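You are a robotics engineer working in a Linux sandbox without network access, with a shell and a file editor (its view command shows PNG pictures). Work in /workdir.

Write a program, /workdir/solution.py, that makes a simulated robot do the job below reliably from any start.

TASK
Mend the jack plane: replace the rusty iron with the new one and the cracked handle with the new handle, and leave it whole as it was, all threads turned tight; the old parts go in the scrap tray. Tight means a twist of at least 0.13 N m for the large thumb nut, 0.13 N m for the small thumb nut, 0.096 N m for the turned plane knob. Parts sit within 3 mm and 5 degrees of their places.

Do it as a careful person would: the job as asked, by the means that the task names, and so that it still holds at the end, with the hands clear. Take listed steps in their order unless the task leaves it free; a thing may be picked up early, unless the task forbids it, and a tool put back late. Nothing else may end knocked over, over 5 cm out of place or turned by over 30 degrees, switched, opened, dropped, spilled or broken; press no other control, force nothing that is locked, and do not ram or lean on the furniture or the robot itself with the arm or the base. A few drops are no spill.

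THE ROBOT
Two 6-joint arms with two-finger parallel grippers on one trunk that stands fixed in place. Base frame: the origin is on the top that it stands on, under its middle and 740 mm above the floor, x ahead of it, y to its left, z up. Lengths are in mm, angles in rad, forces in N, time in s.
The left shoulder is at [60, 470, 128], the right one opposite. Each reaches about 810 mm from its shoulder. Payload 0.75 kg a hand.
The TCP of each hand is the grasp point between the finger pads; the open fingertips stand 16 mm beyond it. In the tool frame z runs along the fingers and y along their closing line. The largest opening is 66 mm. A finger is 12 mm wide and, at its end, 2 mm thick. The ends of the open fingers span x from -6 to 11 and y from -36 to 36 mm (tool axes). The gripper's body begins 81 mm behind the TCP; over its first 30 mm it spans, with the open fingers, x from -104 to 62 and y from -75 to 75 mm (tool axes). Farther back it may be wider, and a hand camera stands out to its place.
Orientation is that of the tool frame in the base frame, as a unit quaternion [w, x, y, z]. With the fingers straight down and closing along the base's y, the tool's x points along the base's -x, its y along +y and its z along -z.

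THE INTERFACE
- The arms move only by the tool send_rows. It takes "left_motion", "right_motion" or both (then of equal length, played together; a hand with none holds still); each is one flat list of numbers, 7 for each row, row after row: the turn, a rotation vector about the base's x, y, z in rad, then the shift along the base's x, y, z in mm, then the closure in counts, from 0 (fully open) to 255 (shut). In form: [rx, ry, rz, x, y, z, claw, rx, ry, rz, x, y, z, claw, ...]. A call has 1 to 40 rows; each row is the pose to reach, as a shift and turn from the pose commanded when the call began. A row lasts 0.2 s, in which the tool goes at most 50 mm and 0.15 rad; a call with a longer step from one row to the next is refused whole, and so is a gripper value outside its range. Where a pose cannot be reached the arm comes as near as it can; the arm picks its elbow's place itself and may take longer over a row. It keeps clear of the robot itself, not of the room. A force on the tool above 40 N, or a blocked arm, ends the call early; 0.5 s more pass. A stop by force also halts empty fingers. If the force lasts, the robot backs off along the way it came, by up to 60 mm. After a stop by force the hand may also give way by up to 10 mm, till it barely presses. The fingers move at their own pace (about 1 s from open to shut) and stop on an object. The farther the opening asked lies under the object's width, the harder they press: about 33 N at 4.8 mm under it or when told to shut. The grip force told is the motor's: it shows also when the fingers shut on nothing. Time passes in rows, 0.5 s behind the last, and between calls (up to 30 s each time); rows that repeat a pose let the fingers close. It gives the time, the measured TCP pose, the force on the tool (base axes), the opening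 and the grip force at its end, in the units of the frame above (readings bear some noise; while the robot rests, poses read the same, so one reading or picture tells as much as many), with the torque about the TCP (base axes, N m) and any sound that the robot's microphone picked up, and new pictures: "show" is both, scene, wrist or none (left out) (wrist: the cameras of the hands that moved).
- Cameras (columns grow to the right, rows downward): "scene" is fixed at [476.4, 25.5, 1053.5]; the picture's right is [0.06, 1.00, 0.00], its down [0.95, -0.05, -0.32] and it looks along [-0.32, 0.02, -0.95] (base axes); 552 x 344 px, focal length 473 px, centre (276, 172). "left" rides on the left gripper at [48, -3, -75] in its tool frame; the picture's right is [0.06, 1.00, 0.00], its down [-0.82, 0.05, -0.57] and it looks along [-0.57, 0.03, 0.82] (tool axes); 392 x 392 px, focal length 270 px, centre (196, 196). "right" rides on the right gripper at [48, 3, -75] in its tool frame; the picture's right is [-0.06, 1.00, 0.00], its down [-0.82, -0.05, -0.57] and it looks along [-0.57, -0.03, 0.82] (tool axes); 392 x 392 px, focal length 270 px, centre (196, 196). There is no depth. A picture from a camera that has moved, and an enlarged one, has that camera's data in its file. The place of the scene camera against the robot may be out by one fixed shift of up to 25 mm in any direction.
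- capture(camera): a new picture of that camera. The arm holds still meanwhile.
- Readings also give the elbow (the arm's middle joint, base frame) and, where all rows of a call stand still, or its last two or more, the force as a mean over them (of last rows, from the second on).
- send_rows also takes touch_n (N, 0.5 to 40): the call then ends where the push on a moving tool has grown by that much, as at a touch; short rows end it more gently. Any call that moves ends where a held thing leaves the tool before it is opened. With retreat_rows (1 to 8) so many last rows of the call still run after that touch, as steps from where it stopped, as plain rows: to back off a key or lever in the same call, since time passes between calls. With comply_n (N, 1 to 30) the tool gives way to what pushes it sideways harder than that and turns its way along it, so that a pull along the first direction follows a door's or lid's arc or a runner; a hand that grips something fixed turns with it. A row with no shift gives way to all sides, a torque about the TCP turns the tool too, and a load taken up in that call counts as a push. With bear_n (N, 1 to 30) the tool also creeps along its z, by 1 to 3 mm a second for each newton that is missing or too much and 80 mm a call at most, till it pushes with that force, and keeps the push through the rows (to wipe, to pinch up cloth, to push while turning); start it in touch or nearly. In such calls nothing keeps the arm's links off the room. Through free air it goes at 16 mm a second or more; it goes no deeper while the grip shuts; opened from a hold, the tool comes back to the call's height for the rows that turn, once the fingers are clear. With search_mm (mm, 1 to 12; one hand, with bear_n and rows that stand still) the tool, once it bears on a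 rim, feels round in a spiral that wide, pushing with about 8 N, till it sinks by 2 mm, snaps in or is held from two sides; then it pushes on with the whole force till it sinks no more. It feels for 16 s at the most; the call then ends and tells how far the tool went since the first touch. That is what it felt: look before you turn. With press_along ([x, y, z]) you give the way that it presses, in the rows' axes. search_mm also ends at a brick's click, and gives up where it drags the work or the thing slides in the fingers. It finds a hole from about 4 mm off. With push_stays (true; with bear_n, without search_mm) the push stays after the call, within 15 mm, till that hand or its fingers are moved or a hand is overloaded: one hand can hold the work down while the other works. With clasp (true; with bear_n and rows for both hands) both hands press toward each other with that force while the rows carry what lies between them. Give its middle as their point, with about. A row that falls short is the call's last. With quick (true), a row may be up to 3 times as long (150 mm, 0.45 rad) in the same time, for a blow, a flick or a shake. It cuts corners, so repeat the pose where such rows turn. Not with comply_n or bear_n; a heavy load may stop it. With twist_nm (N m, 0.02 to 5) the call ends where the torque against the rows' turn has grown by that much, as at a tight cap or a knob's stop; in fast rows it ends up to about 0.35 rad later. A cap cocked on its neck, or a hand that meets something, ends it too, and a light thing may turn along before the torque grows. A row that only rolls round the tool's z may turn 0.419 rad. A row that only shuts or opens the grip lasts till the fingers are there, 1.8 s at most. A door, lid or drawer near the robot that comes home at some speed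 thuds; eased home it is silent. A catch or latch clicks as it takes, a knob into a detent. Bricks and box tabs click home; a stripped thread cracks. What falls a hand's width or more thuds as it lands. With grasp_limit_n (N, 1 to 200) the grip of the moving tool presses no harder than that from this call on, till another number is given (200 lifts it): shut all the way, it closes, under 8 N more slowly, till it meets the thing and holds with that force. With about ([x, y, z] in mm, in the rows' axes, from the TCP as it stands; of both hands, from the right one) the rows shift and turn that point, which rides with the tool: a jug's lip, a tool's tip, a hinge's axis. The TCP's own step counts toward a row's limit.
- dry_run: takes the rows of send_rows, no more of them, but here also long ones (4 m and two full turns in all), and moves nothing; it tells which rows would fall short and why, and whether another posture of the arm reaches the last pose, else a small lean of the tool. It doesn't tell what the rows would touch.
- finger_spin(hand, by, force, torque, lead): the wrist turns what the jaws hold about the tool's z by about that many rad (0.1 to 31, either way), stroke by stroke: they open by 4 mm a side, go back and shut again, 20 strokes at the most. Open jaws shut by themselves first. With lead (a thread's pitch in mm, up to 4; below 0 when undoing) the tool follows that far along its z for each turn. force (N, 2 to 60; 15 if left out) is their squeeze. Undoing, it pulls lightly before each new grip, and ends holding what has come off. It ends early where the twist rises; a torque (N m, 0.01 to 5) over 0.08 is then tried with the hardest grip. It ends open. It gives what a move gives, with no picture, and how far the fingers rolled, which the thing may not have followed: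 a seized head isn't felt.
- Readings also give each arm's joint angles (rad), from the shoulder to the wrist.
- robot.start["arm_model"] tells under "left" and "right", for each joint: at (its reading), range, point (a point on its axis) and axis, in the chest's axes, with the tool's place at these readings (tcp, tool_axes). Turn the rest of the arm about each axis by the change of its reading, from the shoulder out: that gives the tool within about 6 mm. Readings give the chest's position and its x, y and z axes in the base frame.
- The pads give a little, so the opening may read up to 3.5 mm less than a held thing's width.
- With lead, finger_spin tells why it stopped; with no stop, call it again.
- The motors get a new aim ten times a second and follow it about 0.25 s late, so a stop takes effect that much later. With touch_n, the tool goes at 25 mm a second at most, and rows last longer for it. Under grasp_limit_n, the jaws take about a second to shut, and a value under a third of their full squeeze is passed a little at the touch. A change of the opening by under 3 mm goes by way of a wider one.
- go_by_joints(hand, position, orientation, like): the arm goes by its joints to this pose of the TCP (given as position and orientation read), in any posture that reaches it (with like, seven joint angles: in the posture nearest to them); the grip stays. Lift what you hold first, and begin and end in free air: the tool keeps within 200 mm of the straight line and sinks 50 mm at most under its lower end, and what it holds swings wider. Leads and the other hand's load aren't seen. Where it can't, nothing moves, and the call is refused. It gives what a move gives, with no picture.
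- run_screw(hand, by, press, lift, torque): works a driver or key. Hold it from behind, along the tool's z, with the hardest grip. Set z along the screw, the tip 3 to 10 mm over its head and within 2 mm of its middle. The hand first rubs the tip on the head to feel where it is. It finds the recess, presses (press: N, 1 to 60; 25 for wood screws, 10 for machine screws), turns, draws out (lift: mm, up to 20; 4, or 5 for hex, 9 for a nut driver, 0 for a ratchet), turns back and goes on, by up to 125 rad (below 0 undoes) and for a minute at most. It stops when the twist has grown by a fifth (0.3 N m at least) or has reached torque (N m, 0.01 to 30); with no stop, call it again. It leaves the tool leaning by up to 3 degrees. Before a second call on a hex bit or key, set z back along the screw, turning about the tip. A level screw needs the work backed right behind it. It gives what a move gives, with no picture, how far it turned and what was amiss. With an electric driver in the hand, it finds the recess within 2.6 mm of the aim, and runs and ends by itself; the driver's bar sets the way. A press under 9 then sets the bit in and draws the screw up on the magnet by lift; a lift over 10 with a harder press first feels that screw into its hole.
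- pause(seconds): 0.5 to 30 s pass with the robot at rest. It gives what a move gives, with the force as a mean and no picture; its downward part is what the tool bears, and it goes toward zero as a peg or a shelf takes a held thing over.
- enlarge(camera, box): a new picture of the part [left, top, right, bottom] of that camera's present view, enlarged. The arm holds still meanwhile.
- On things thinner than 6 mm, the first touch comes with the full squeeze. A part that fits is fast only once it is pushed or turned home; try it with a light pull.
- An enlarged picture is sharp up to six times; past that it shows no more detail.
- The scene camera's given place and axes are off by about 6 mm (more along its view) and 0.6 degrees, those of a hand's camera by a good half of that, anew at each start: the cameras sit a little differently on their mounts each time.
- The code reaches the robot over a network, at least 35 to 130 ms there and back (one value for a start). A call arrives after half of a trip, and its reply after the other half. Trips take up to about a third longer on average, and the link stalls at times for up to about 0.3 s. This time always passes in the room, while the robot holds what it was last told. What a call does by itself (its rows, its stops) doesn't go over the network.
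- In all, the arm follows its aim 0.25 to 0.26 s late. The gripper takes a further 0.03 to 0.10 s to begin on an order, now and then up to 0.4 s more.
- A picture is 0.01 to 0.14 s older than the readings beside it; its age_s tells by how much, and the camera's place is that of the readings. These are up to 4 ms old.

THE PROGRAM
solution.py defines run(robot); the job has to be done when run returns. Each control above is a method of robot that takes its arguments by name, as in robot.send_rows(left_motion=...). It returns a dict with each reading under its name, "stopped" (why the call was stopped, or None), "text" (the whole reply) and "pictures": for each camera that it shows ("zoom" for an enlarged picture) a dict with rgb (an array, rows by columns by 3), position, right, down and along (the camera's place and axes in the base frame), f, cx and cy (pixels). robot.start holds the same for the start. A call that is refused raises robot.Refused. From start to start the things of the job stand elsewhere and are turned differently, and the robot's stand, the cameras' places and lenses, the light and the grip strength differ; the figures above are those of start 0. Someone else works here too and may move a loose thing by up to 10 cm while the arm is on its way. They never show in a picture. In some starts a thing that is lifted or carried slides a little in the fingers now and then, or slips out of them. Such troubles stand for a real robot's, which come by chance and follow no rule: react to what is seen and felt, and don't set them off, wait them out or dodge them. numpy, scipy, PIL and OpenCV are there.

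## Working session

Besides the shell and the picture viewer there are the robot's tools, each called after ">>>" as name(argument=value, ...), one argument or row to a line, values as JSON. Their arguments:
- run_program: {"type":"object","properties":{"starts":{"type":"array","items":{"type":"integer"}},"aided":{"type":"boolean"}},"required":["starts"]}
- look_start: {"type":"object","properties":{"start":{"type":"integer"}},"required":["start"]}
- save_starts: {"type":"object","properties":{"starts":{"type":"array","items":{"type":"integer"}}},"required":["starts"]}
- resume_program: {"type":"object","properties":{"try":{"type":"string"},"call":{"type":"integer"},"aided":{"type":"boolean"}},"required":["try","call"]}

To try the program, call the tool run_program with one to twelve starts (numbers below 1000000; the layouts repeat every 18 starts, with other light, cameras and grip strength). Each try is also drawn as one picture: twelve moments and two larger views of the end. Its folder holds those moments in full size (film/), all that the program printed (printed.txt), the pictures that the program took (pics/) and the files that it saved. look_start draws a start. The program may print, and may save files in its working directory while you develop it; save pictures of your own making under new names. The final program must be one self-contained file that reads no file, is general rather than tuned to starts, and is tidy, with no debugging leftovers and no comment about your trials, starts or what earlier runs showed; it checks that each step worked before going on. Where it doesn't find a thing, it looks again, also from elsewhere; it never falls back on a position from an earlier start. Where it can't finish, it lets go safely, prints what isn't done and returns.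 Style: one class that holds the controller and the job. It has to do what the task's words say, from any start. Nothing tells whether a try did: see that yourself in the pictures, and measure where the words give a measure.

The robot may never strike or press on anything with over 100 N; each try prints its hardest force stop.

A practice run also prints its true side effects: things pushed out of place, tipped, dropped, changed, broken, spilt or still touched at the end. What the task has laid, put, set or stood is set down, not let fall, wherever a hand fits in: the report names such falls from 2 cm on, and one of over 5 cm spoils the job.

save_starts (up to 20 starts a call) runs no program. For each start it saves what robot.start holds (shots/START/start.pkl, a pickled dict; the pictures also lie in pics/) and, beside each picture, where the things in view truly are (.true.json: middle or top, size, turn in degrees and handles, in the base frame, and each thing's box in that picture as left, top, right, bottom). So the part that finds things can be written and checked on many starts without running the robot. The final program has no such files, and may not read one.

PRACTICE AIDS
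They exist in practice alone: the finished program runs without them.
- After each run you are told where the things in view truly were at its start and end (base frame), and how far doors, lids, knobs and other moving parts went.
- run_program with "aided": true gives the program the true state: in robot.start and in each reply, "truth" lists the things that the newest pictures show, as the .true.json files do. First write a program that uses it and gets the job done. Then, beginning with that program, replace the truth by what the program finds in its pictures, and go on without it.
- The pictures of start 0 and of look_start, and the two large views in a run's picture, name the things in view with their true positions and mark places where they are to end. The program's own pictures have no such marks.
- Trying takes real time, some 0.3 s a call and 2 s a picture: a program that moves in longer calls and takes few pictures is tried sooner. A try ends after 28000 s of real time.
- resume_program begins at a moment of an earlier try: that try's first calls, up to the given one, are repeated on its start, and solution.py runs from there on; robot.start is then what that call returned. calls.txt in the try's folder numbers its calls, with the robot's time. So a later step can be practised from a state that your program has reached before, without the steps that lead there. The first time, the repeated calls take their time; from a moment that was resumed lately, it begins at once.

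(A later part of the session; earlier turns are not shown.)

```bash
cd /workdir && cat src/e_work.py
```

```text
    # ----------------------------------------------------------------------- planning
    def height(self, name):
        """How far a part is over its seat."""
        return (inv(self.places["plane"]) @ self.place_of(name))[2, 3] - PARTS[name]["seat"][2, 3]

    def on_bolt(self, name):
        return norm((inv(self.places["plane"]) @ self.place_of(name) - PARTS[name]["seat"])[:2, 3]) < 7

    def in_tray(self, name):
        points = moved(inv(self.places["tray"]) @ self.place_of(name), FOOTPRINTS[name])
        return name in self.places and (abs(points[:, :2]) < (86, 111)).all() and points[:, 2].min() < 14

    def lies_ready(self, name):
        """Whether a part rests the right way up on the mat, with room round it."""
        place = self.place_of(name)
        lying = place @ inv(PARTS[name]["lying"])
        return (name in self.places and tilt(lying) < 5 and abs(lying[2, 3]) < 5 and self.margin(place[None, :3, 3]) > 20
                and self.rooms(name, [place], 1)[0] > 8)

    def strain(self, hand, tool, opening, points, lift):
        """What speaks against working with the tool at this pose and so far over it; infinite where it cannot."""
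        joints = self.solve(hand, tool)
        if joints is None or self.solve(hand, pose((0, 0, lift)) @ tool, joints) is None:
            return np.inf
        back = tool @ pose((0, 0, -70))
        room = min(self.clearance(way, opening, points)
                   for way in (tool, (tool + back) / 2, back, pose((0, 0, lift)) @ tool))
        if room < -1.5 or self.solve(hand, back, joints) is None:
            return np.inf
        reach = norm(tool[:2, 3] - 200 * tool[:2, 2] - SHOULDERS[hand])
        return (2 / max(room, 0.25) - 4 * min(room, 0) + max(reach - 400, 220 - reach, 0) / 150 + 3 * max(abs(joints[5]) - 2.7, 0)
                + max(self.trespass(tool), self.trespass(back)) / 12 + 0.3 * (hand != self.busy))

    def plan(self, name, targets, worst=np.inf):
        """The hand, grip and target that serve best to move a part, or None; early targets are preferred."""
        points, lift = self.obstacles([name]), PARTS[name]["entry"] + 25 if self.on_bolt(name) else 60
        takes = [(0, hand, inv(grip)) for hand, (held, grip) in self.held.items() if held == name] or [
            (cost + 1.5 * self.failures[name, hand, grip.tobytes()]
             + self.strain(hand, self.place_of(name) @ grip, span(name, grip) + GAPE, points, lift), hand, grip)
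            for hand in HANDS for grip, cost in PARTS[name]["grips"] if cost < worst]
        takes = sorted((take for take in takes if take[0] < np.inf), key=lambda take: take[0])[:12]
        best = (np.inf, None)
        for rank, (target, lift) in enumerate(targets):
            for cost, hand, grip in takes:
                if cost + 0.03 * rank + 0.2 < best[0] and (target @ grip)[2, 2] < -0.4:
                    tool = target @ grip if lift > 70 else landing(name, target, grip)
                    cost += 0.03 * rank + self.strain(hand, tool, span(name, grip) + GAPE, points, lift)
                    best = min(best, (cost, (hand, grip, target)), key=lambda choice: choice[0])
        return best[1]

    def rooms(self, name, targets, floor):
        """The room, seen from above, that a part would have at each of the targets."""
        points = self.obstacles([name])
        taken = cKDTree(points[points[:, 2] > floor][:, :2])
        return taken.query([moved(target, FOOTPRINTS[name])[:, :2] for target in targets])[0].min(axis=1)

    def spots(self, name, near, rest):
        """Places on the bare bench with room round them for a part that rests in that way, the nearest first."""
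        cells = GRID[::4, ::5][(norm(GRID[::4, ::5] - near, axis=2) < 280) & (self.margins[::4, ::5] > 45)]
        targets = [pose((*cell, 0), yaw) @ rest for cell in cells for yaw in range(0, 360, 45)]
        targets = [target for target in targets if self.margin(moved(target, FOOTPRINTS[name])).min() > 30]
        if not targets:
            return []
        rooms = self.rooms(name, targets, 1)
        middles = np.array(targets)[:, :2, 3]
        order = np.argsort(norm(middles - near, axis=1) + 4 * np.maximum(45 - rooms, 0)
                           + 2 * np.maximum(170 - norm(middles, axis=1), 0))
        order = order[rooms[order] > 14]
        return [(targets[k], 60) for k in np.r_[order[:24], order[24:600:7]]]

    def tray_spots(self, name):
        """Places on the tray's floor for a part; an iron goes to one side, to leave room."""
        tray, rest = self.places["tray"], posture(name, self.place_of(name))[0]
        layout = np.array(list(product((-40, -15, 0, 15, 40), (-60, -45, 0, 45, 60), (0, 90, 180, 270))))
        targets = [tray @ pose((x, y, 4), yaw) @ rest for x, y, yaw in layout]
        rooms = self.rooms(name, targets, tray[2, 3] + 5.5)
        order = np.argsort(-np.minimum(rooms, 22) - 9 * ("iron" in name) * (layout[:, 1] != 0), kind="stable")
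        return [(targets[k], 60) for k in order[rooms[order] > 12]]

    def swing(self, hand, name):
        """The widest range of the last joint in which the hand can work a nut or the knob."""
        place, points = self.places["plane"] @ PARTS[name]["seat"], self.obstacles([name])
        tool, best, first = place @ PARTS[name]["grips"][0][0], (0.0, 0.0), None
        joints = self.solve(hand, tool)
        joints = self.solve(hand, tool @ pose(yaw=180)) if joints is None else joints
        if joints is None or self.solve(hand, pose((0, 0, 45)) @ self.tool(hand, joints), joints) is None:
            return best
        for angle in np.linspace(-2.9, 2.9, 30):
            tool = self.tool(hand, np.r_[joints[:5], angle])
            clear = self.clearance(tool, PARTS[name]["width"] + GAPE, points[points[:, 2] > place[2, 3]]) > 2
            first = (angle if first is None else first) if clear and self.trespass(tool) < 15 else None
            if first is not None and angle - first > best[1] - best[0]:
                best = first, angle
        return best

    # ----------------------------------------------------------------------- handling
    def approach(self, hand, name, grip):
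        """Brings the open fingers round a part, looking all the way; grip is the tool's pose on the part."""
        thing, opening = "plane" if name in self.fitted else name, span(name, grip) + GAPE
        self.set_opening(hand, opening, grasp_limit_n=200)
        if thing in self.turns:
            sides = [self.place_of(name) @ grip @ pose((0, 0, -50), yaw) for yaw in (150, -150, 100, -100)]
            points = self.obstacles()
            for tool in [tool for tool in sides if self.strain(hand, tool, opening, points, 0) < 2][:1]:
                self.travel(hand, tool)
                self.look(hand, thing)
        self.travel(hand, self.place_of(name) @ grip @ pose((0, 0, -70)))
        self.look(hand, thing)
        self.glide(hand, self.place_of(name) @ grip @ pose((0, 0, -35)))
        self.settle(hand, self.place_of(name) @ grip @ pose((0, 0, -35)), 2)
        self.look(hand, thing)
        self.glide(hand, self.place_of(name) @ grip, 10)
        self.look(hand, thing)
        self.settle(hand, self.place_of(name) @ grip)

    def close(self, hand, name, width, force=200):
        self.set_opening(hand, 0, grasp_limit_n=force)
        if abs(self.opening(hand) - width + 1.5) > 3:
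            raise RuntimeError(f"the fingers missed the {name}")

    def take(self, hand, name, place):
        """Notes that the hand holds the part, which is at that place."""
        self.held[hand] = name, inv(self.tool(hand)) @ place
        self.fitted.discard(name)
        self.places.pop(name, None)

    def lose(self, hand):
        """Notes that the load has to be looked for under the hand."""
        name = self.held[hand][0]
        place = self.place_of(name) if self.on_bolt(name) else levelled(name, self.place_of(name))
        del self.held[hand]
        self.assume(name, place, 8, 15)
        self.lost.add(name)

    def rise(self, hand, height):
        self.glide(hand, pose((0, 0, height)) @ self.tool(hand), 10)

    def lift(self, hand):
        """Lifts the load clear, by stages so that one that sticks is felt before the plane rises."""
        name, tool = self.held[hand][0], self.tool(hand)
        way = max(PARTS[name]["entry"] + 15 - self.height(name), 16) if self.on_bolt(name) else 40
        for height in np.linspace(16, way, 1 + int(way / 14)):
            self.glide(hand, pose((0, 0, height)) @ tool, 6)
            if self.tool(hand)[2, 3] - tool[2, 3] < height - 12:
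                self.glide(hand, tool, 6)
                self.lose(hand)
                raise RuntimeError(f"the {name} sticks")

    def centre(self, hand, name, force=200):
        """Shuts the fingers on a loose nut, which slides into the middle between them."""
        self.close(hand, name, PARTS[name]["width"], force)
        tool = self.tool(hand)
        self.places[name] = pose(-tool[:3, 1] * (inv(tool) @ self.places[name])[1, 3]) @ self.places[name]

    def grip_nut(self, hand, name, grip):
        """Grips a loose nut crosswise first, where there is room, so that it ends on the wrist's axis."""
        opening, points, tool = span(name, grip) + GAPE, self.obstacles([name]), self.place_of(name) @ grip
        angle = self.reach(hand, tool)[5]
        turns = [turn for turn in (90, -90, 60, -60) if abs(angle - np.radians(turn)) < 2.9 and all(
            self.strain(hand, tool @ pose(yaw=yaw), opening, points, 0) < 3 for yaw in (turn / 2, turn))]
        self.approach(hand, name, grip @ pose(yaw=turns[0] if turns else 0))
        if turns:
            self.centre(hand, name, 16)
            self.set_opening(hand, opening)
            self.roll(hand, angle)
        self.centre(hand, name)

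    def pick(self, hand, name, grip):
        if hand in self.held:
            return
        self.failures[name, hand, grip.tobytes()] += 1
        if name in self.turns:
            self.grip_nut(hand, name, grip)
        else:
            self.approach(hand, name, grip)
            self.close(hand, name, span(name, grip))
        self.take(hand, name, self.place_of(name))
        self.lift(hand)
        self.inspect(self.photo(hand))
        self.failures[name, hand, grip.tobytes()] -= 1

    def let_go(self, hand):
        """Opens the fingers and draws them back."""
        self.set_opening(hand, span(*self.held.pop(hand)) + GAPE)
        self.glide(hand, self.tool(hand) @ pose((0, 0, -45)), 12)

    def put(self, hand, target, support=None):
        """Sets the load down on the bench, or on a support whose place is checked first."""
        name = self.held[hand][0]
        self.travel(hand, pose((0, 0, 45)) @ landing(name, target, inv(self.held[hand][1])))
        if support:
            on_support = inv(self.places[support]) @ target
            self.look(hand, support)
            target = self.places[support] @ on_support
        else:
            self.inspect(self.photo(hand))
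        tool = landing(name, target, inv(self.held[hand][1]))
        self.glide(hand, pose((0, 0, 6)) @ tool, 10)
        self.settle(hand, pose((0, 0, 6)) @ tool, 1.5)
        self.glide(hand, pose((0, 0, -2)) @ tool, 4)
        shift = (self.place_of(name) - target)[:2, 3]
        self.assume(name, pose((*shift, 0)) @ target, (0.2, 0.2, 3), (2, 2, 0.3))
        self.let_go(hand)
        self.look(hand, name)

    def move(self, name, targets, support=None, worst=np.inf):
        """Takes a part to one of the targets; tells whether there was a way to."""
        choice = self.plan(name, targets, worst)
        if choice is not None:
            hand, grip, target = choice
            self.pick(hand, name, grip)
            self.put(hand, target, support)
        return choice is not None

    def lay_out(self, name, near):
        """Sets a part on the mat near a point, the right way up; if need be, by way of another way of resting."""
        for _ in range(3):
            rests = resting(name)
            if any(self.move(name, self.spots(name, near, rests[0]), None, worst) for worst in (3, np.inf)):
                return
            if not any(self.move(name, self.spots(name, near, rest)) for rest in rests[1:3]):
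                break
        raise RuntimeError(f"there is no way to set the {name} down")

    def fetch(self, name, seats):
        """Takes a part in a grip that serves for one of these poses on its seat; gives the hand."""
        targets = [(seat, max(PARTS[name]["entry"] + 35, 71)) for seat in seats]
        choice = self.plan(name, targets, 3)
        if choice is None:
            self.lay_out(name, (self.place_of(name) + seats[0])[:2, 3] / 2)
            choice = self.plan(name, targets, 3)
        if choice is None:
            raise RuntimeError(f"there is no way to bring the {name} to its seat")
        self.pick(choice[0], name, choice[1])
        return choice[0]

    def over_seat(self, hand, name, height, aside=(0, 0), yaw=0.0):
        """The tool's pose that holds the load so high over its seat; a nut keeps the turn that it has."""
        seat, grip = self.places["plane"] @ pose((*aside, height)) @ PARTS[name]["seat"], self.held[hand][1]
        if name not in self.turns:
            return seat @ pose(yaw=yaw) @ inv(grip)
        return seat @ gripping((0, 0, -FINGERTIP), heading(inv(seat) @ self.tool(hand)) + 180) @ pose(-grip[:3, 3])

    def thread(self, hand, name, depth, attempt, **options):
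        """Feeds the load's hole so far over the end of its bolt, a little aside on later attempts.

        The shoulder alone makes the last of the way, since each further joint would scatter it sideways."""
        entry = PARTS[name]["entry"]
        aside = 0.9 * (attempt > 1) * np.array([np.cos(2.4 * attempt), np.sin(2.4 * attempt)])
        self.glide(hand, self.over_seat(hand, name, entry + 5), 8)
        self.look(hand, "plane")
        joints = self.reach(hand, self.over_seat(hand, name, entry - 1, aside), self.joints(hand))
        self.settle(hand, self.tool(hand, self.dipped(hand, joints, -4.5)), 0.45, self.held[hand][1][:3, 3], 10)
        self.play(hand, [self.dipped(hand, self.joints(hand), self.height(name) - entry + depth)], 2.5, **options)

    def lower(self, hand, name, height, pace, yaw=0.0):
        """Lowers the load along its bolt; gives how far it stays over that height."""
        self.glide(hand, self.over_seat(hand, name, height, yaw=yaw), pace)
        self.look(hand, "plane")
        return self.height(name) - height

    def verify(self, hand, name):
        """Checks that a part sits on its seat, from several sides if one look leaves doubt."""
        place = self.gauge(name, self.look(hand, "plane"))
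        if place is None or not self.seated(name, place):
            self.assume(name, self.place_of(name) if place is None else place, 3, 3)
            if not self.study(hand, name):
                self.lost.add(name)
            if name not in self.fitted or self.slack(name) > 2.5:
                raise RuntimeError(f"the {name} does not sit right")

    # ----------------------------------------------------------------------- threads
    def wrist_for(self, name):
        """The hand that works a thread best, and the range of its last joint there."""
        place = self.places["plane"] @ PARTS[name]["seat"]
        swings = {hand: self.swing(hand, name) for hand in self.held or HANDS}
        hand = max(swings, key=lambda hand: min(np.ptp(swings[hand]), 4) - norm(place[:2, 3] - SHOULDERS[hand]) / 60
                   - 99 * (np.ptp(swings[hand]) < 0.75))
        if np.ptp(swings[hand]) < 0.75:
            raise RuntimeError(f"there is no room to turn the {name}")
        return hand, *swings[hand]

    def round_grip(self, hand, name, angle, height=0.0):
        """The tool's pose on a seated nut or knob, so high over the usual grip, with the last joint at that angle."""
        seat, grip = self.places["plane"] @ PARTS[name]["seat"], pose((0, 0, height)) @ PARTS[name]["grips"][0][0]
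        for yaw in (0, 180):
            joints = self.solve(hand, seat @ grip @ pose(yaw=yaw))
            if joints is not None:
                return grip @ pose(yaw=yaw + np.degrees(joints[5] - angle))
        raise RuntimeError(f"the {hand} arm cannot reach the {name}")

    def regrip(self, hand, name, angle, force=200):
        """Opens, turns the wrist back to that angle, centres the fingers anew and shuts them."""
        self.set_opening(hand, PARTS[name]["width"] + GAPE)
        if self.adrift[hand]:
            self.anchor(hand)
        self.roll(hand, angle)
        self.look(hand, "plane")
        self.settle(hand, self.place_of(name) @ self.round_grip(hand, name, self.joints(hand)[5], self.slack(name)), 0.7)
        self.close(hand, name, PARTS[name]["width"], force)

    def tug(self, hand):
        """Pulls lightly upward; tells whether the fingers came along."""
        tool, aim = self.tool(hand), self.aims[hand]
        self.glide(hand, pose((0, 0, 7)) @ tool, 8, relax=False)
        if self.tool(hand)[2, 3] - tool[2, 3] > 4:
            return True
        self.send(hand, [aim] * 2)
        return False

    def unscrew(self, name):
        """Runs a nut off its bolt and lifts it."""
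        hand, low, high = self.wrist_for(name)
        self.approach(hand, name, self.round_grip(hand, name, low, self.slack(name)))
        self.close(hand, name, PARTS[name]["width"])
        self.turns[name] = self.slack(name) / PITCH
        while self.turns[name] < 2 * TURNS:
            self.roll(hand, high)
            self.turns[name] += (high - low) / (2 * np.pi)
            grip = inv(self.tool(hand)) @ pose((0, 0, self.slack(name))) @ self.place_of(name)
            if self.turns[name] > TURNS - 0.5 and self.tug(hand):
                self.take(hand, name, self.tool(hand) @ grip)
                self.rise(hand, 20)
                self.look(hand, "plane")
                return
            self.regrip(hand, name, low)
        raise RuntimeError(f"the {name} does not come off")

    def start_nut(self, name):
        """Sets a nut on its bolt and turns it till the thread has it; gives the hand and the range of its wrist."""
        entry, seat = PARTS[name]["entry"], PARTS[name]["seat"]
        self.fetch(name, [self.places["plane"] @ seat @ pose(yaw=yaw) for yaw in range(0, 360, 45)])
        hand, low, high = self.wrist_for(name)
        self.travel(hand, self.places["plane"] @ seat @ self.round_grip(hand, name, low, entry + 25))
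        for angle in ((low + high) / 2, high):
            self.look(hand, "plane")
            self.roll(hand, angle)
        self.look(hand, "plane")
        for attempt in range(6):
            self.thread(hand, name, entry - TURNS * PITCH + 4, attempt, relax=False)
            self.roll(hand, low, 0.3)
            self.send(hand, [self.edges(hand, self.joints(hand)).mean(axis=0)] * 2)
            if not self.tug(hand):
                del self.held[hand]
                self.fitted.add(name)
                self.turns[name] = TURNS - (high - low) / (2 * np.pi)
                return hand, low, high
            self.rise(hand, 6)
            self.roll(hand, high)
        raise RuntimeError(f"the thread does not take the {name}")

    def tighten(self, hand, name, low, high):
        """Turns a nut or the knob slowly with the full grip; tells whether the twist that it needs was reached."""
        for torque in PARTS[name]["torque"] * np.array([1, 0.85, 0.72]):
            self.regrip(hand, name, min(high, (low + high) / 2 + 0.3))
            start = self.joints(hand)[5]
            if not self.roll(hand, self.aims[hand][5] - 0.55, 0.015, twist_nm=torque):
                self.turns[name] = 0.0
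                self.set_opening(hand, PARTS[name]["width"] + GAPE)
                self.anchor(hand)
                self.rise(hand, 35)
                return True
            self.turns[name] -= (start - self.joints(hand)[5]) / (2 * np.pi)
        return False

    # ----------------------------------------------------------------------- the steps
    def stand_up(self, name):
        if tilt(self.place_of(name)) > 10 or self.held:
            self.pictures = []
            self.lay_out(name, self.place_of(name)[:2, 3])

    def set_aside(self, name):
        if name in self.fitted and name in self.turns:
            self.unscrew(name)
        if not self.lies_ready(name):
            self.lay_out(name, self.place_of(name)[:2, 3])

    def scrap(self, name):
        if not self.in_tray(name) and not self.move(name, self.tray_spots(name), "tray", 3):
            self.lay_out(name, (self.places["tray"] + self.place_of(name))[:2, 3] / 2)
            self.move(name, self.tray_spots(name), "tray")
        if not self.in_tray(name):
            raise RuntimeError(f"the {name} is not in the tray")

    def fit(self, name):
        """Puts an iron, the cap or a handle over its bolt and down on its seat."""
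        if name in self.fitted:
            return
        entry, hand = PARTS[name]["entry"], self.fetch(name, [self.places["plane"] @ PARTS[name]["seat"]])
        self.travel(hand, self.over_seat(hand, name, entry + 20))
        self.look(hand, "plane")
        for attempt in range(7):
            self.thread(hand, name, 5, attempt)
            if self.lower(hand, name, entry - 9, 3) < 3.7:
                break
        else:
            raise RuntimeError(f"the {name} does not go over its bolt")
        for height in (*np.arange(entry - 25, 20, -25), 14, 6):
            if self.lower(hand, name, height, 6) > 6:
                raise RuntimeError(f"the {name} sticks on its bolt")
            self.settle(hand, self.over_seat(hand, name, height), 0.7, self.held[hand][1][:3, 3], 3)
        for yaw in (0, 2, 0, -2, 0, 4, 0, -4, 0):
            if self.lower(hand, name, -2, 3, yaw) < 4 and yaw == 0:
                break
        else:
            raise RuntimeError(f"the {name} does not go down on its seat")
        self.fitted.add(name)
        self.let_go(hand)
        self.verify(hand, name)

    def screw_on(self, name):
        """Runs a nut or the knob home and turns it tight."""
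        if name in self.fitted and abs(self.turns[name]) > 2.5:
            self.unscrew(name)
        if name in self.fitted:
            hand, low, high = self.wrist_for(name)
            self.approach(hand, name, self.round_grip(hand, name, high, self.slack(name)))
        else:
            hand, low, high = self.start_nut(name)
        home = self.turns[name] == 0
        while not (home and self.tighten(hand, name, low, high)):
            if self.turns[name] < -3:
                raise RuntimeError(f"the {name} does not run home")
            self.regrip(hand, name, high, 16)
            home = not self.roll(hand, low, 0.3 if self.turns[name] > 1.5 else 0.15, twist_nm=0.09)
            self.turns[name] -= (high - self.joints(hand)[5]) / (2 * np.pi)
        if name != "knob":
            self.verify(hand, name)

    # ----------------------------------------------------------------------- the whole
    def back_off(self):
        """Gets the working hand clear after a mishap."""
        hand = self.busy
        if hand in self.held and not self.holds(hand):
            self.lose(hand)
        if hand not in self.held and self.claws[hand] == 255:
            self.set_opening(hand, self.opening(hand) + GAPE)
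        if self.adrift[hand]:
            self.anchor(hand)
        if self.clearance(self.tool(hand), self.opening(hand), self.obstacles(), self.held.get(hand)) < 25:
            if hand in self.held:
                self.lift(hand)
            else:
                self.glide(hand, self.tool(hand) @ pose((0, 0, -55)), 12)

    def recover(self, name):
        """Finds again what has been lost; if nothing has, starts afresh with the part that was being worked on."""
        if self.busy:
            self.back_off()
        if name and not self.lost:
            if self.held:
                self.lay_out(name, self.place_of(name)[:2, 3])
            self.lost = {"plane", name} - self.fitted
        for thing in sorted(self.lost, key=lambda thing: thing in PARTS):
            self.search(thing)

    def attempt(self, step, name):
        """Does a step, and after a mishap recovers and tries again; tells whether it got done."""
        for tries in range(7):
            try:
                if tries:
                    self.recover(name)
                step(name) if name else step()
                return True
            except (RuntimeError, self.robot.Refused) as mishap:
                print(f"Mishap: {mishap}.")
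        return False

    def withdraw(self):
        """Sets down what a hand still holds, and takes the hands away from the work."""
        for name, _ in list(self.held.values()):
            self.lay_out(name, self.place_of(name)[:2, 3])
        if self.busy:
            self.park(self.busy)

    def mend(self):
        steps = [(self.survey, None), (self.stand_up, "new handle"), (self.locate, "new iron"),
                 (self.set_aside, "large nut"), (self.set_aside, "cap"), (self.scrap, "rusty iron"),
                 (self.fit, "new iron"), (self.fit, "cap"), (self.screw_on, "large nut"),
                 (self.set_aside, "small nut"), (self.scrap, "cracked handle"),
                 (self.fit, "new handle"), (self.screw_on, "small nut"), (self.screw_on, "knob")]
        while steps and self.attempt(*steps[0]):
            del steps[0]
        self.lost.clear()
        self.attempt(self.withdraw, None)
        undone = ", ".join(f"{step.__name__.replace('_', ' ')} {name or 'the bench'}" for step, name in steps)
        print(f"Not done: {undone}." if undone else "The plane is mended.")


def run(robot):
    PlaneMender(robot).mend()
```

```bash
cd /workdir && sed -n 1,290p src/d_job.py
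```

```text
# --------------------------------------------------------------------------- the job
ARM_SPREAD = np.r_[[0.014] * 3, [0.05] * 3, [0.01] * 6, [0.005] * 3, [1.5] * 6]
ARM_DRIFT = np.r_[[0.002] * 3, [0.004] * 3, np.zeros(15)]
REACH_DRIFT = np.r_[np.zeros(18), 1, 1, 2.5]
STILL = np.array([0.6, 0.6, 0.8, 1.2, 1.2, 4]) / 1000
OPEN, GAPE = 66.0, 13.0
TURNS, PITCH = 6.0, 1.0
FAINT = {"tray": 0.1, "cracked handle": 0.18}
OUTLOOKS = ((300, 410, 90), (270, 120, 80), (180, 210, -150), (290, 120, -150), (290, 330, 180))
DETOURS = ((0, 0), (50, 0), (0, 70), (-50, 0), (100, 0), (60, 150))
SHOULDERS = {"left": (60, 470), "right": (60, -470)}
PARKED = {"left": gripping((310, 430, 300)), "right": gripping((310, -430, 300))}


class PlaneMender:
    """Moves the arms, keeps track of the things and of the arms' errors, and does the job."""

    def __init__(self, robot):
        self.robot, self.now = robot, robot.start
        self.arms = {hand: arm_of(robot.start["arm_model"][hand], robot.start["chest position"]) for hand in HANDS}
        self.aims = {hand: self.joints(hand) for hand in HANDS}
        self.leads = {hand: np.zeros((2, 6)) for hand in HANDS}
        self.claws = dict.fromkeys(HANDS, 0.0)
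        self.mounts = {hand: inv(forward(self.arms[hand], self.joints(hand))[0])
                       @ camera_pose(robot.start["pictures"][hand]) for hand in HANDS}
        self.errors = {hand: np.zeros(21) for hand in HANDS}
        self.looked = dict(self.aims)
        self.slots = {name: 42 + 6 * k + np.arange(6) for k, name in enumerate(MESHES)}
        self.slots.update(left=np.arange(21), right=21 + np.arange(21))
        self.spread = np.diag(np.r_[ARM_SPREAD, ARM_SPREAD, np.zeros(6 * len(MESHES))] ** 2)
        self.places = {"stand": pose()}
        self.fitted = {"knob", "rusty iron", "cap", "large nut", "cracked handle", "small nut"}
        self.held, self.lost, self.failures = {}, set(), Counter()
        self.pictures, self.bare = [], np.zeros(GRID.shape[:2], bool)
        self.margins = np.full(GRID.shape[:2], 99.0, np.float32)
        self.adrift = dict.fromkeys(HANDS, True)
        self.busy = None
        self.turns = {"large nut": 0.0, "small nut": 0.0, "knob": 0.0}

    # ----------------------------------------------------------------------- readings
    def joints(self, hand):
        """The joint angles, refined by the finer reading of the tool's place."""
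        joints = self.arms[hand]["signs"] * np.array(self.now[hand + "_joint angles"])[self.arms[hand]["used"]]
        tool, slopes = forward(self.arms[hand], joints)
        miss = self.now[hand + "_position"] - tool[:3, 3]
        return joints + slopes[3:].T @ np.linalg.solve(slopes[3:] @ slopes[3:].T + 2e4 * np.eye(3), miss)

    def tool(self, hand, joints=None):
        return bent(self.arms[hand], self.joints(hand) if joints is None else joints, self.errors[hand])[0]

    def opening(self, hand):
        return self.now[hand + "_gripper_width"]

    def force(self, hand):
        return norm(self.now[hand + "_contact_force"])

    def solve(self, hand, goal, near=None):
        return backward(self.arms[hand], goal, self.errors[hand], near)

    def reach(self, hand, goal, near=None):
        joints = self.solve(hand, goal, near)
        if joints is None:
            raise RuntimeError(f"the {hand} arm cannot reach its goal")
        return joints

    def dipped(self, hand, joints, depth):
        """The joint angles after the shoulder alone has lowered the tool by so much."""
        return joints - np.eye(6)[1] * depth / forward(self.arms[hand], joints)[1][5, 1]

    def place_of(self, name):
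        for hand, (held, grip) in self.held.items():
            if held == name:
                return self.tool(hand) @ grip
        return self.places["plane"] @ PARTS[name]["seat"] if name in self.fitted else self.places[name]

    # ----------------------------------------------------------------------- moving
    def edges(self, hand, joints):
        """The aims at which the joints come to rest at these angles, on their way down and on their way up."""
        edges = joints + friction(self.arms[hand], joints) + self.leads[hand]
        if hand in self.held:
            name, grip = self.held[hand]
            tool, slopes = forward(self.arms[hand], joints)
            weight = np.array([0, 0, PARTS[name]["weight"]])
            edges += np.r_[np.cross(tool[:3, :3] @ grip[:3, 3], weight), weight] @ slopes / STIFFNESS
        return edges

    def send(self, hand, aims, **options):
        """Sends aims for the joints as rows of the tool; tells whether they ran on without the twist asked for."""
        for first in range(0, len(aims), 40):
            origin = forward(self.arms[hand], self.aims[hand])[0]
            rows = [np.r_[gap(origin, forward(self.arms[hand], aim)[0]), self.claws[hand]]
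                    for aim in aims[first:first + 40]]
            self.now = self.robot.send_rows(**{hand + "_motion": np.ravel(rows).tolist()}, **options)
            self.aims[hand] = aims[first:first + 40][-1]
            stop = self.now["stopped"] or "out of reach" in self.now["text"] and "fell short of its way"
            if stop:
                self.aims[hand], self.adrift[hand] = self.joints(hand), True
                if "twist_nm" in options and "torque grew" in stop:
                    return False
                raise RuntimeError(f"the {hand} arm {stop}")
        return True

    def play(self, hand, path, pace=40.0, relax=True, **options):
        """Takes the joints through the path, each led by as much as its friction needs, and then eases the lead."""
        last, aims = self.joints(hand), [self.aims[hand]]
        for joints in path:
            down, up = self.edges(hand, joints)
            moving = abs(joints - last) > STILL
            aim = np.where(moving, np.where(joints > last, up, down), aims[-1])
            last = np.where(moving, joints, last)
            sweep = forward(self.arms[hand], (aim + aims[-1]) / 2)[1] @ (aim - aims[-1])
            count = int(np.ceil(max(norm(sweep[3:]) / pace, norm(sweep[:3]) * 340 / pace, 0.5)))
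            aims.extend(np.linspace(aims[-1], aim, count + 1)[1:])
        aims += aims[-1:] * 2 + [self.edges(hand, last).mean(axis=0) if relax else aims[-1]]
        self.send(hand, aims[1:], **options)

    def line(self, hand, start, goal, spacing):
        """The joint angles along the straight way from the start angles to the goal, or None."""
        origin = self.tool(hand, start)
        way, path = gap(origin, goal), [start]
        for share in np.linspace(0, 1, 2 + int(max(norm(way[3:]), 340 * norm(way[:3])) / spacing))[1:]:
            between = nudge(np.r_[share * way[:3], 0, 0, 0]) @ origin
            between[:3, 3] = origin[:3, 3] + share * way[3:]
            path.append(self.solve(hand, between, path[-1]))
            if path[-1] is None or abs(path[-1] - path[-2]).max() > 1:
                return None
        return path[1:]

    def glide(self, hand, goal, pace=15.0, **options):
        path = self.line(hand, self.joints(hand), goal, 0.8 * pace)
        if path is None:
            raise RuntimeError(f"the {hand} arm cannot reach its goal")
        self.play(hand, path, pace, **options)

    def settle(self, hand, goal, tolerance=0.6, point=(0, 0, FINGERTIP), tries=7):
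        """Trims the tool's pose in free air with the fewest joints that will do, and learns their friction.

        The tolerance holds sideways for that point of the tool's frame. Tells whether it was met."""
        scale = 1 / np.r_[np.radians([0.9, 0.9, 1.0]), 1, 1, 2.5] / tolerance
        for attempt in range(tries + 1):
            joints, tool = self.joints(hand), self.tool(hand)
            miss = scale * gap(tool @ pose(point), goal @ pose(point))
            if max(norm(miss[:3]), norm(miss[3:5]), abs(miss[5])) < 1:
                return True
            if attempt == tries or self.force(hand) > 15:
                return False
            slopes = forward(self.arms[hand], joints)[1]
            slopes[3:] += np.cross(slopes[:3].T, tool[:3, :3] @ point).T
            step = quietest_step(slopes * scale[:, None], miss)
            self.play(hand, [joints + step], 25)
            short = np.clip(joints + step - self.joints(hand), -0.006, 0.006)
            self.leads[hand] = np.clip(self.leads[hand] + 0.5 * short * [step < -STILL, step > STILL], -0.02, 0.02)

    def anchor(self, hand):
        """Makes the robot's own aim, which a stop leaves unknown, agree with the one kept here."""
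        self.aims[hand], self.adrift[hand] = self.edges(hand, self.joints(hand)).mean(axis=0), False
        tool = forward(self.arms[hand], self.aims[hand])[0]
        x, y, z, w = Rotation.from_matrix(tool[:3, :3]).as_quat().tolist()
        self.now = self.robot.go_by_joints(hand=hand, position=tool[:3, 3].tolist(), orientation=[w, x, y, z],
                                           like=self.now[hand + "_joint angles"])

    def set_opening(self, hand, width, **options):
        self.claws[hand] = float(np.clip(255 * (1 - width / OPEN), 0, 255))
        self.send(hand, [self.aims[hand]], **options)

    # ----------------------------------------------------------------------- keeping clear
    def obstacles(self, without=()):
        names = [name for name in (*self.places, *(self.fitted if "plane" in self.places else ())) if name not in without]
        return np.concatenate([moved(self.place_of(name), SKINS[name]["points"]) for name in names])

    def clearance(self, tool, opening, points, load=None):
        """The room that the hand and its load have among the points and over the bench."""
        points = moved(inv(tool), points[norm(points - tool[:3, 3] + 70 * tool[:3, 2], axis=1) < 240])
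        fingers, body = hand_gaps(points, opening)
        corners = moved(tool, HAND_CORNERS)
        room = min(fingers, body - 4, corners[:, 2].min(), 560 - abs(corners[:, 1]).max())
        if load is not None:
            shape = SKINS[load[0]]["points"]
            room = min(room, box_gap(moved(inv(load[1]), points), shape.min(axis=0), shape.max(axis=0)),
                       moved(tool @ load[1], shape)[:, 2].min())
        return room

    def margin(self, points):
        """How far points lie inside the bench's mat, seen from above."""
        return sampled(self.margins, ((points[..., :2] - GRID[0, 0]) / CELL)[..., ::-1])

    def trespass(self, tool):
        """How far the hand reaches into what may stand beyond the mat and lean away from it, such as the leaflet."""
        corners = moved(tool, HAND_CORNERS)
        return np.max((15 - self.margin(corners) - corners[:, 2] / 2.2) * (corners[:, 2] < 300), initial=0)

    def travel(self, hand, goal):
        """Brings the tool to the goal by the lowest way that keeps clear of everything."""
        if self.busy not in (None, hand):
            self.park(self.busy)
        self.busy = hand
        start, end = self.joints(hand), self.reach(hand, goal)
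        points, load = self.obstacles(), self.held.get(hand)

        def room(joints):
            return self.clearance(self.tool(hand, joints), self.opening(hand), points, load)

        def raised(joints, height):
            tool = self.tool(hand, joints)
            for rise in np.linspace(max(height - tool[2, 3], 0), 0, 5):
                way = self.line(hand, joints, pose((0, 0, rise)) @ tool, 30) if rise > 5 else []
                if way is not None:
                    return [joints] + way

        wanted, ways = min(25, room(start) - 2, room(end) - 2), []
        allowed = max(self.trespass(self.tool(hand)), self.trespass(goal)) + 5
        low = load or norm((goal - self.tool(hand))[:2, 3]) < 40
        for height, (ahead, aside) in product((0, 150, 190, 230, 270)[not low:], DETOURS):
            up, down = raised(start, height), raised(end, height)[::-1]
            middle = (up[-1] + down[0]) / 2
            via = pose((ahead, aside * np.sign(SHOULDERS[hand][1]), 0)) @ self.tool(hand, middle)
            via[2, 3] = max(via[2, 3], height)
            middle = self.solve(hand, via, middle)
            if middle is not None and abs(2 * middle - up[-1] - down[0]).max() < 2:
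                count = 2 + int(abs(up[-1] - down[0]).max() / 0.16)
                across = [*np.linspace(up[-1], middle, count)[1:], *np.linspace(middle, down[0], count)[1:]]
                least = min(map(room, up + across + down))
                beyond = max(max(self.trespass(self.tool(hand, joints)) for joints in across) - allowed, 0)
                if least >= min(wanted, 6):
                    ways.append((min(least - wanted, 0) - beyond, up[1:], across, down[1:]))
                if ways and ways[-1][0] == 0:
                    break
        if not ways:
            raise RuntimeError(f"the {hand} arm has no clear way")
        _, up, across, down = max(ways, key=lambda way: way[0])
        self.leads[hand] *= 0.8
        self.play(hand, up + up[-1:] + across + down, 30 if load else 40)

    def park(self, hand):
        self.travel(hand, PARKED[hand])
        self.busy = None

    def roll(self, hand, angle, rate=0.36, **options):
        """Turns only the last joint to that angle; tells whether it got there without the twist asked for."""
        turn = np.r_[0, 0, 0, 0, 0, angle - self.aims[hand][5]]
        aims = list(np.linspace(self.aims[hand], self.aims[hand] + turn, 2 + int(abs(turn[5]) / rate))[1:])
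        return self.send(hand, aims + aims[-1:] * 2, **options)

    # ----------------------------------------------------------------------- seeing
    def photo(self, hand):
        """A picture from a hand's camera, with the state of that arm."""
        self.send(hand, [self.aims[hand]], show="wrist")
        return dict(self.now["pictures"][hand], hand=hand, joints=self.joints(hand), opening=self.opening(hand))

    def camera(self, picture):
        return self.tool(picture["hand"], picture["joints"]) @ self.mounts[picture["hand"]]

    def calibrate(self, hand):
        """Finds the hand camera's true seat from the outlines of the fingers; tells whether that worked."""
        shots = []
        for width in (20, 42, OPEN):
            self.set_opening(hand, width)
            shots.append((self.photo(hand), self.opening(hand)))
        mount, share = fit_mount(shots, self.mounts[hand])
        if share > 0.8:
            self.mounts[hand] = mount
        return share > 0.8

    def assume(self, name, place, degrees, mm):
        """Starts afresh with a loose thing at a place, unsure by so much about the base's axes."""
        slots = self.slots[name]
        self.places[name] = place
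        self.fitted.discard(name)
        self.spread[slots, :] = self.spread[:, slots] = 0
        self.spread[np.ix_(slots, slots)] = own_spread(place, degrees, mm)

    def whole(self, name, without=None):
        """A thing's mesh with the parts that are fitted to it."""
        parts = sorted(self.fitted - {without}) if name == "plane" else []
        return joined(MESHES[name], *[placed(MESHES[part], pose((0, 0, self.slack(part))) @ PARTS[part]["seat"])
                                      for part in parts])

    def slack(self, name):
        """How far a nut has been run up its bolt."""
        return PITCH * np.clip(self.turns.get(name, 0), 0, TURNS)

    def cover(self, picture, name):
        """What may hide a thing in a picture, in the camera's frame: the fingers, the load and tall things."""
        hand, camera = picture["hand"], self.camera(picture)
        meshes = [placed(finger_mesh(picture["opening"]), inv(self.mounts[hand]))]
        if hand in self.held and self.held[hand][0] != name:
            meshes.append(placed(MESHES[self.held[hand][0]], inv(self.mounts[hand]) @ self.held[hand][1]))
        if name in self.places:
```

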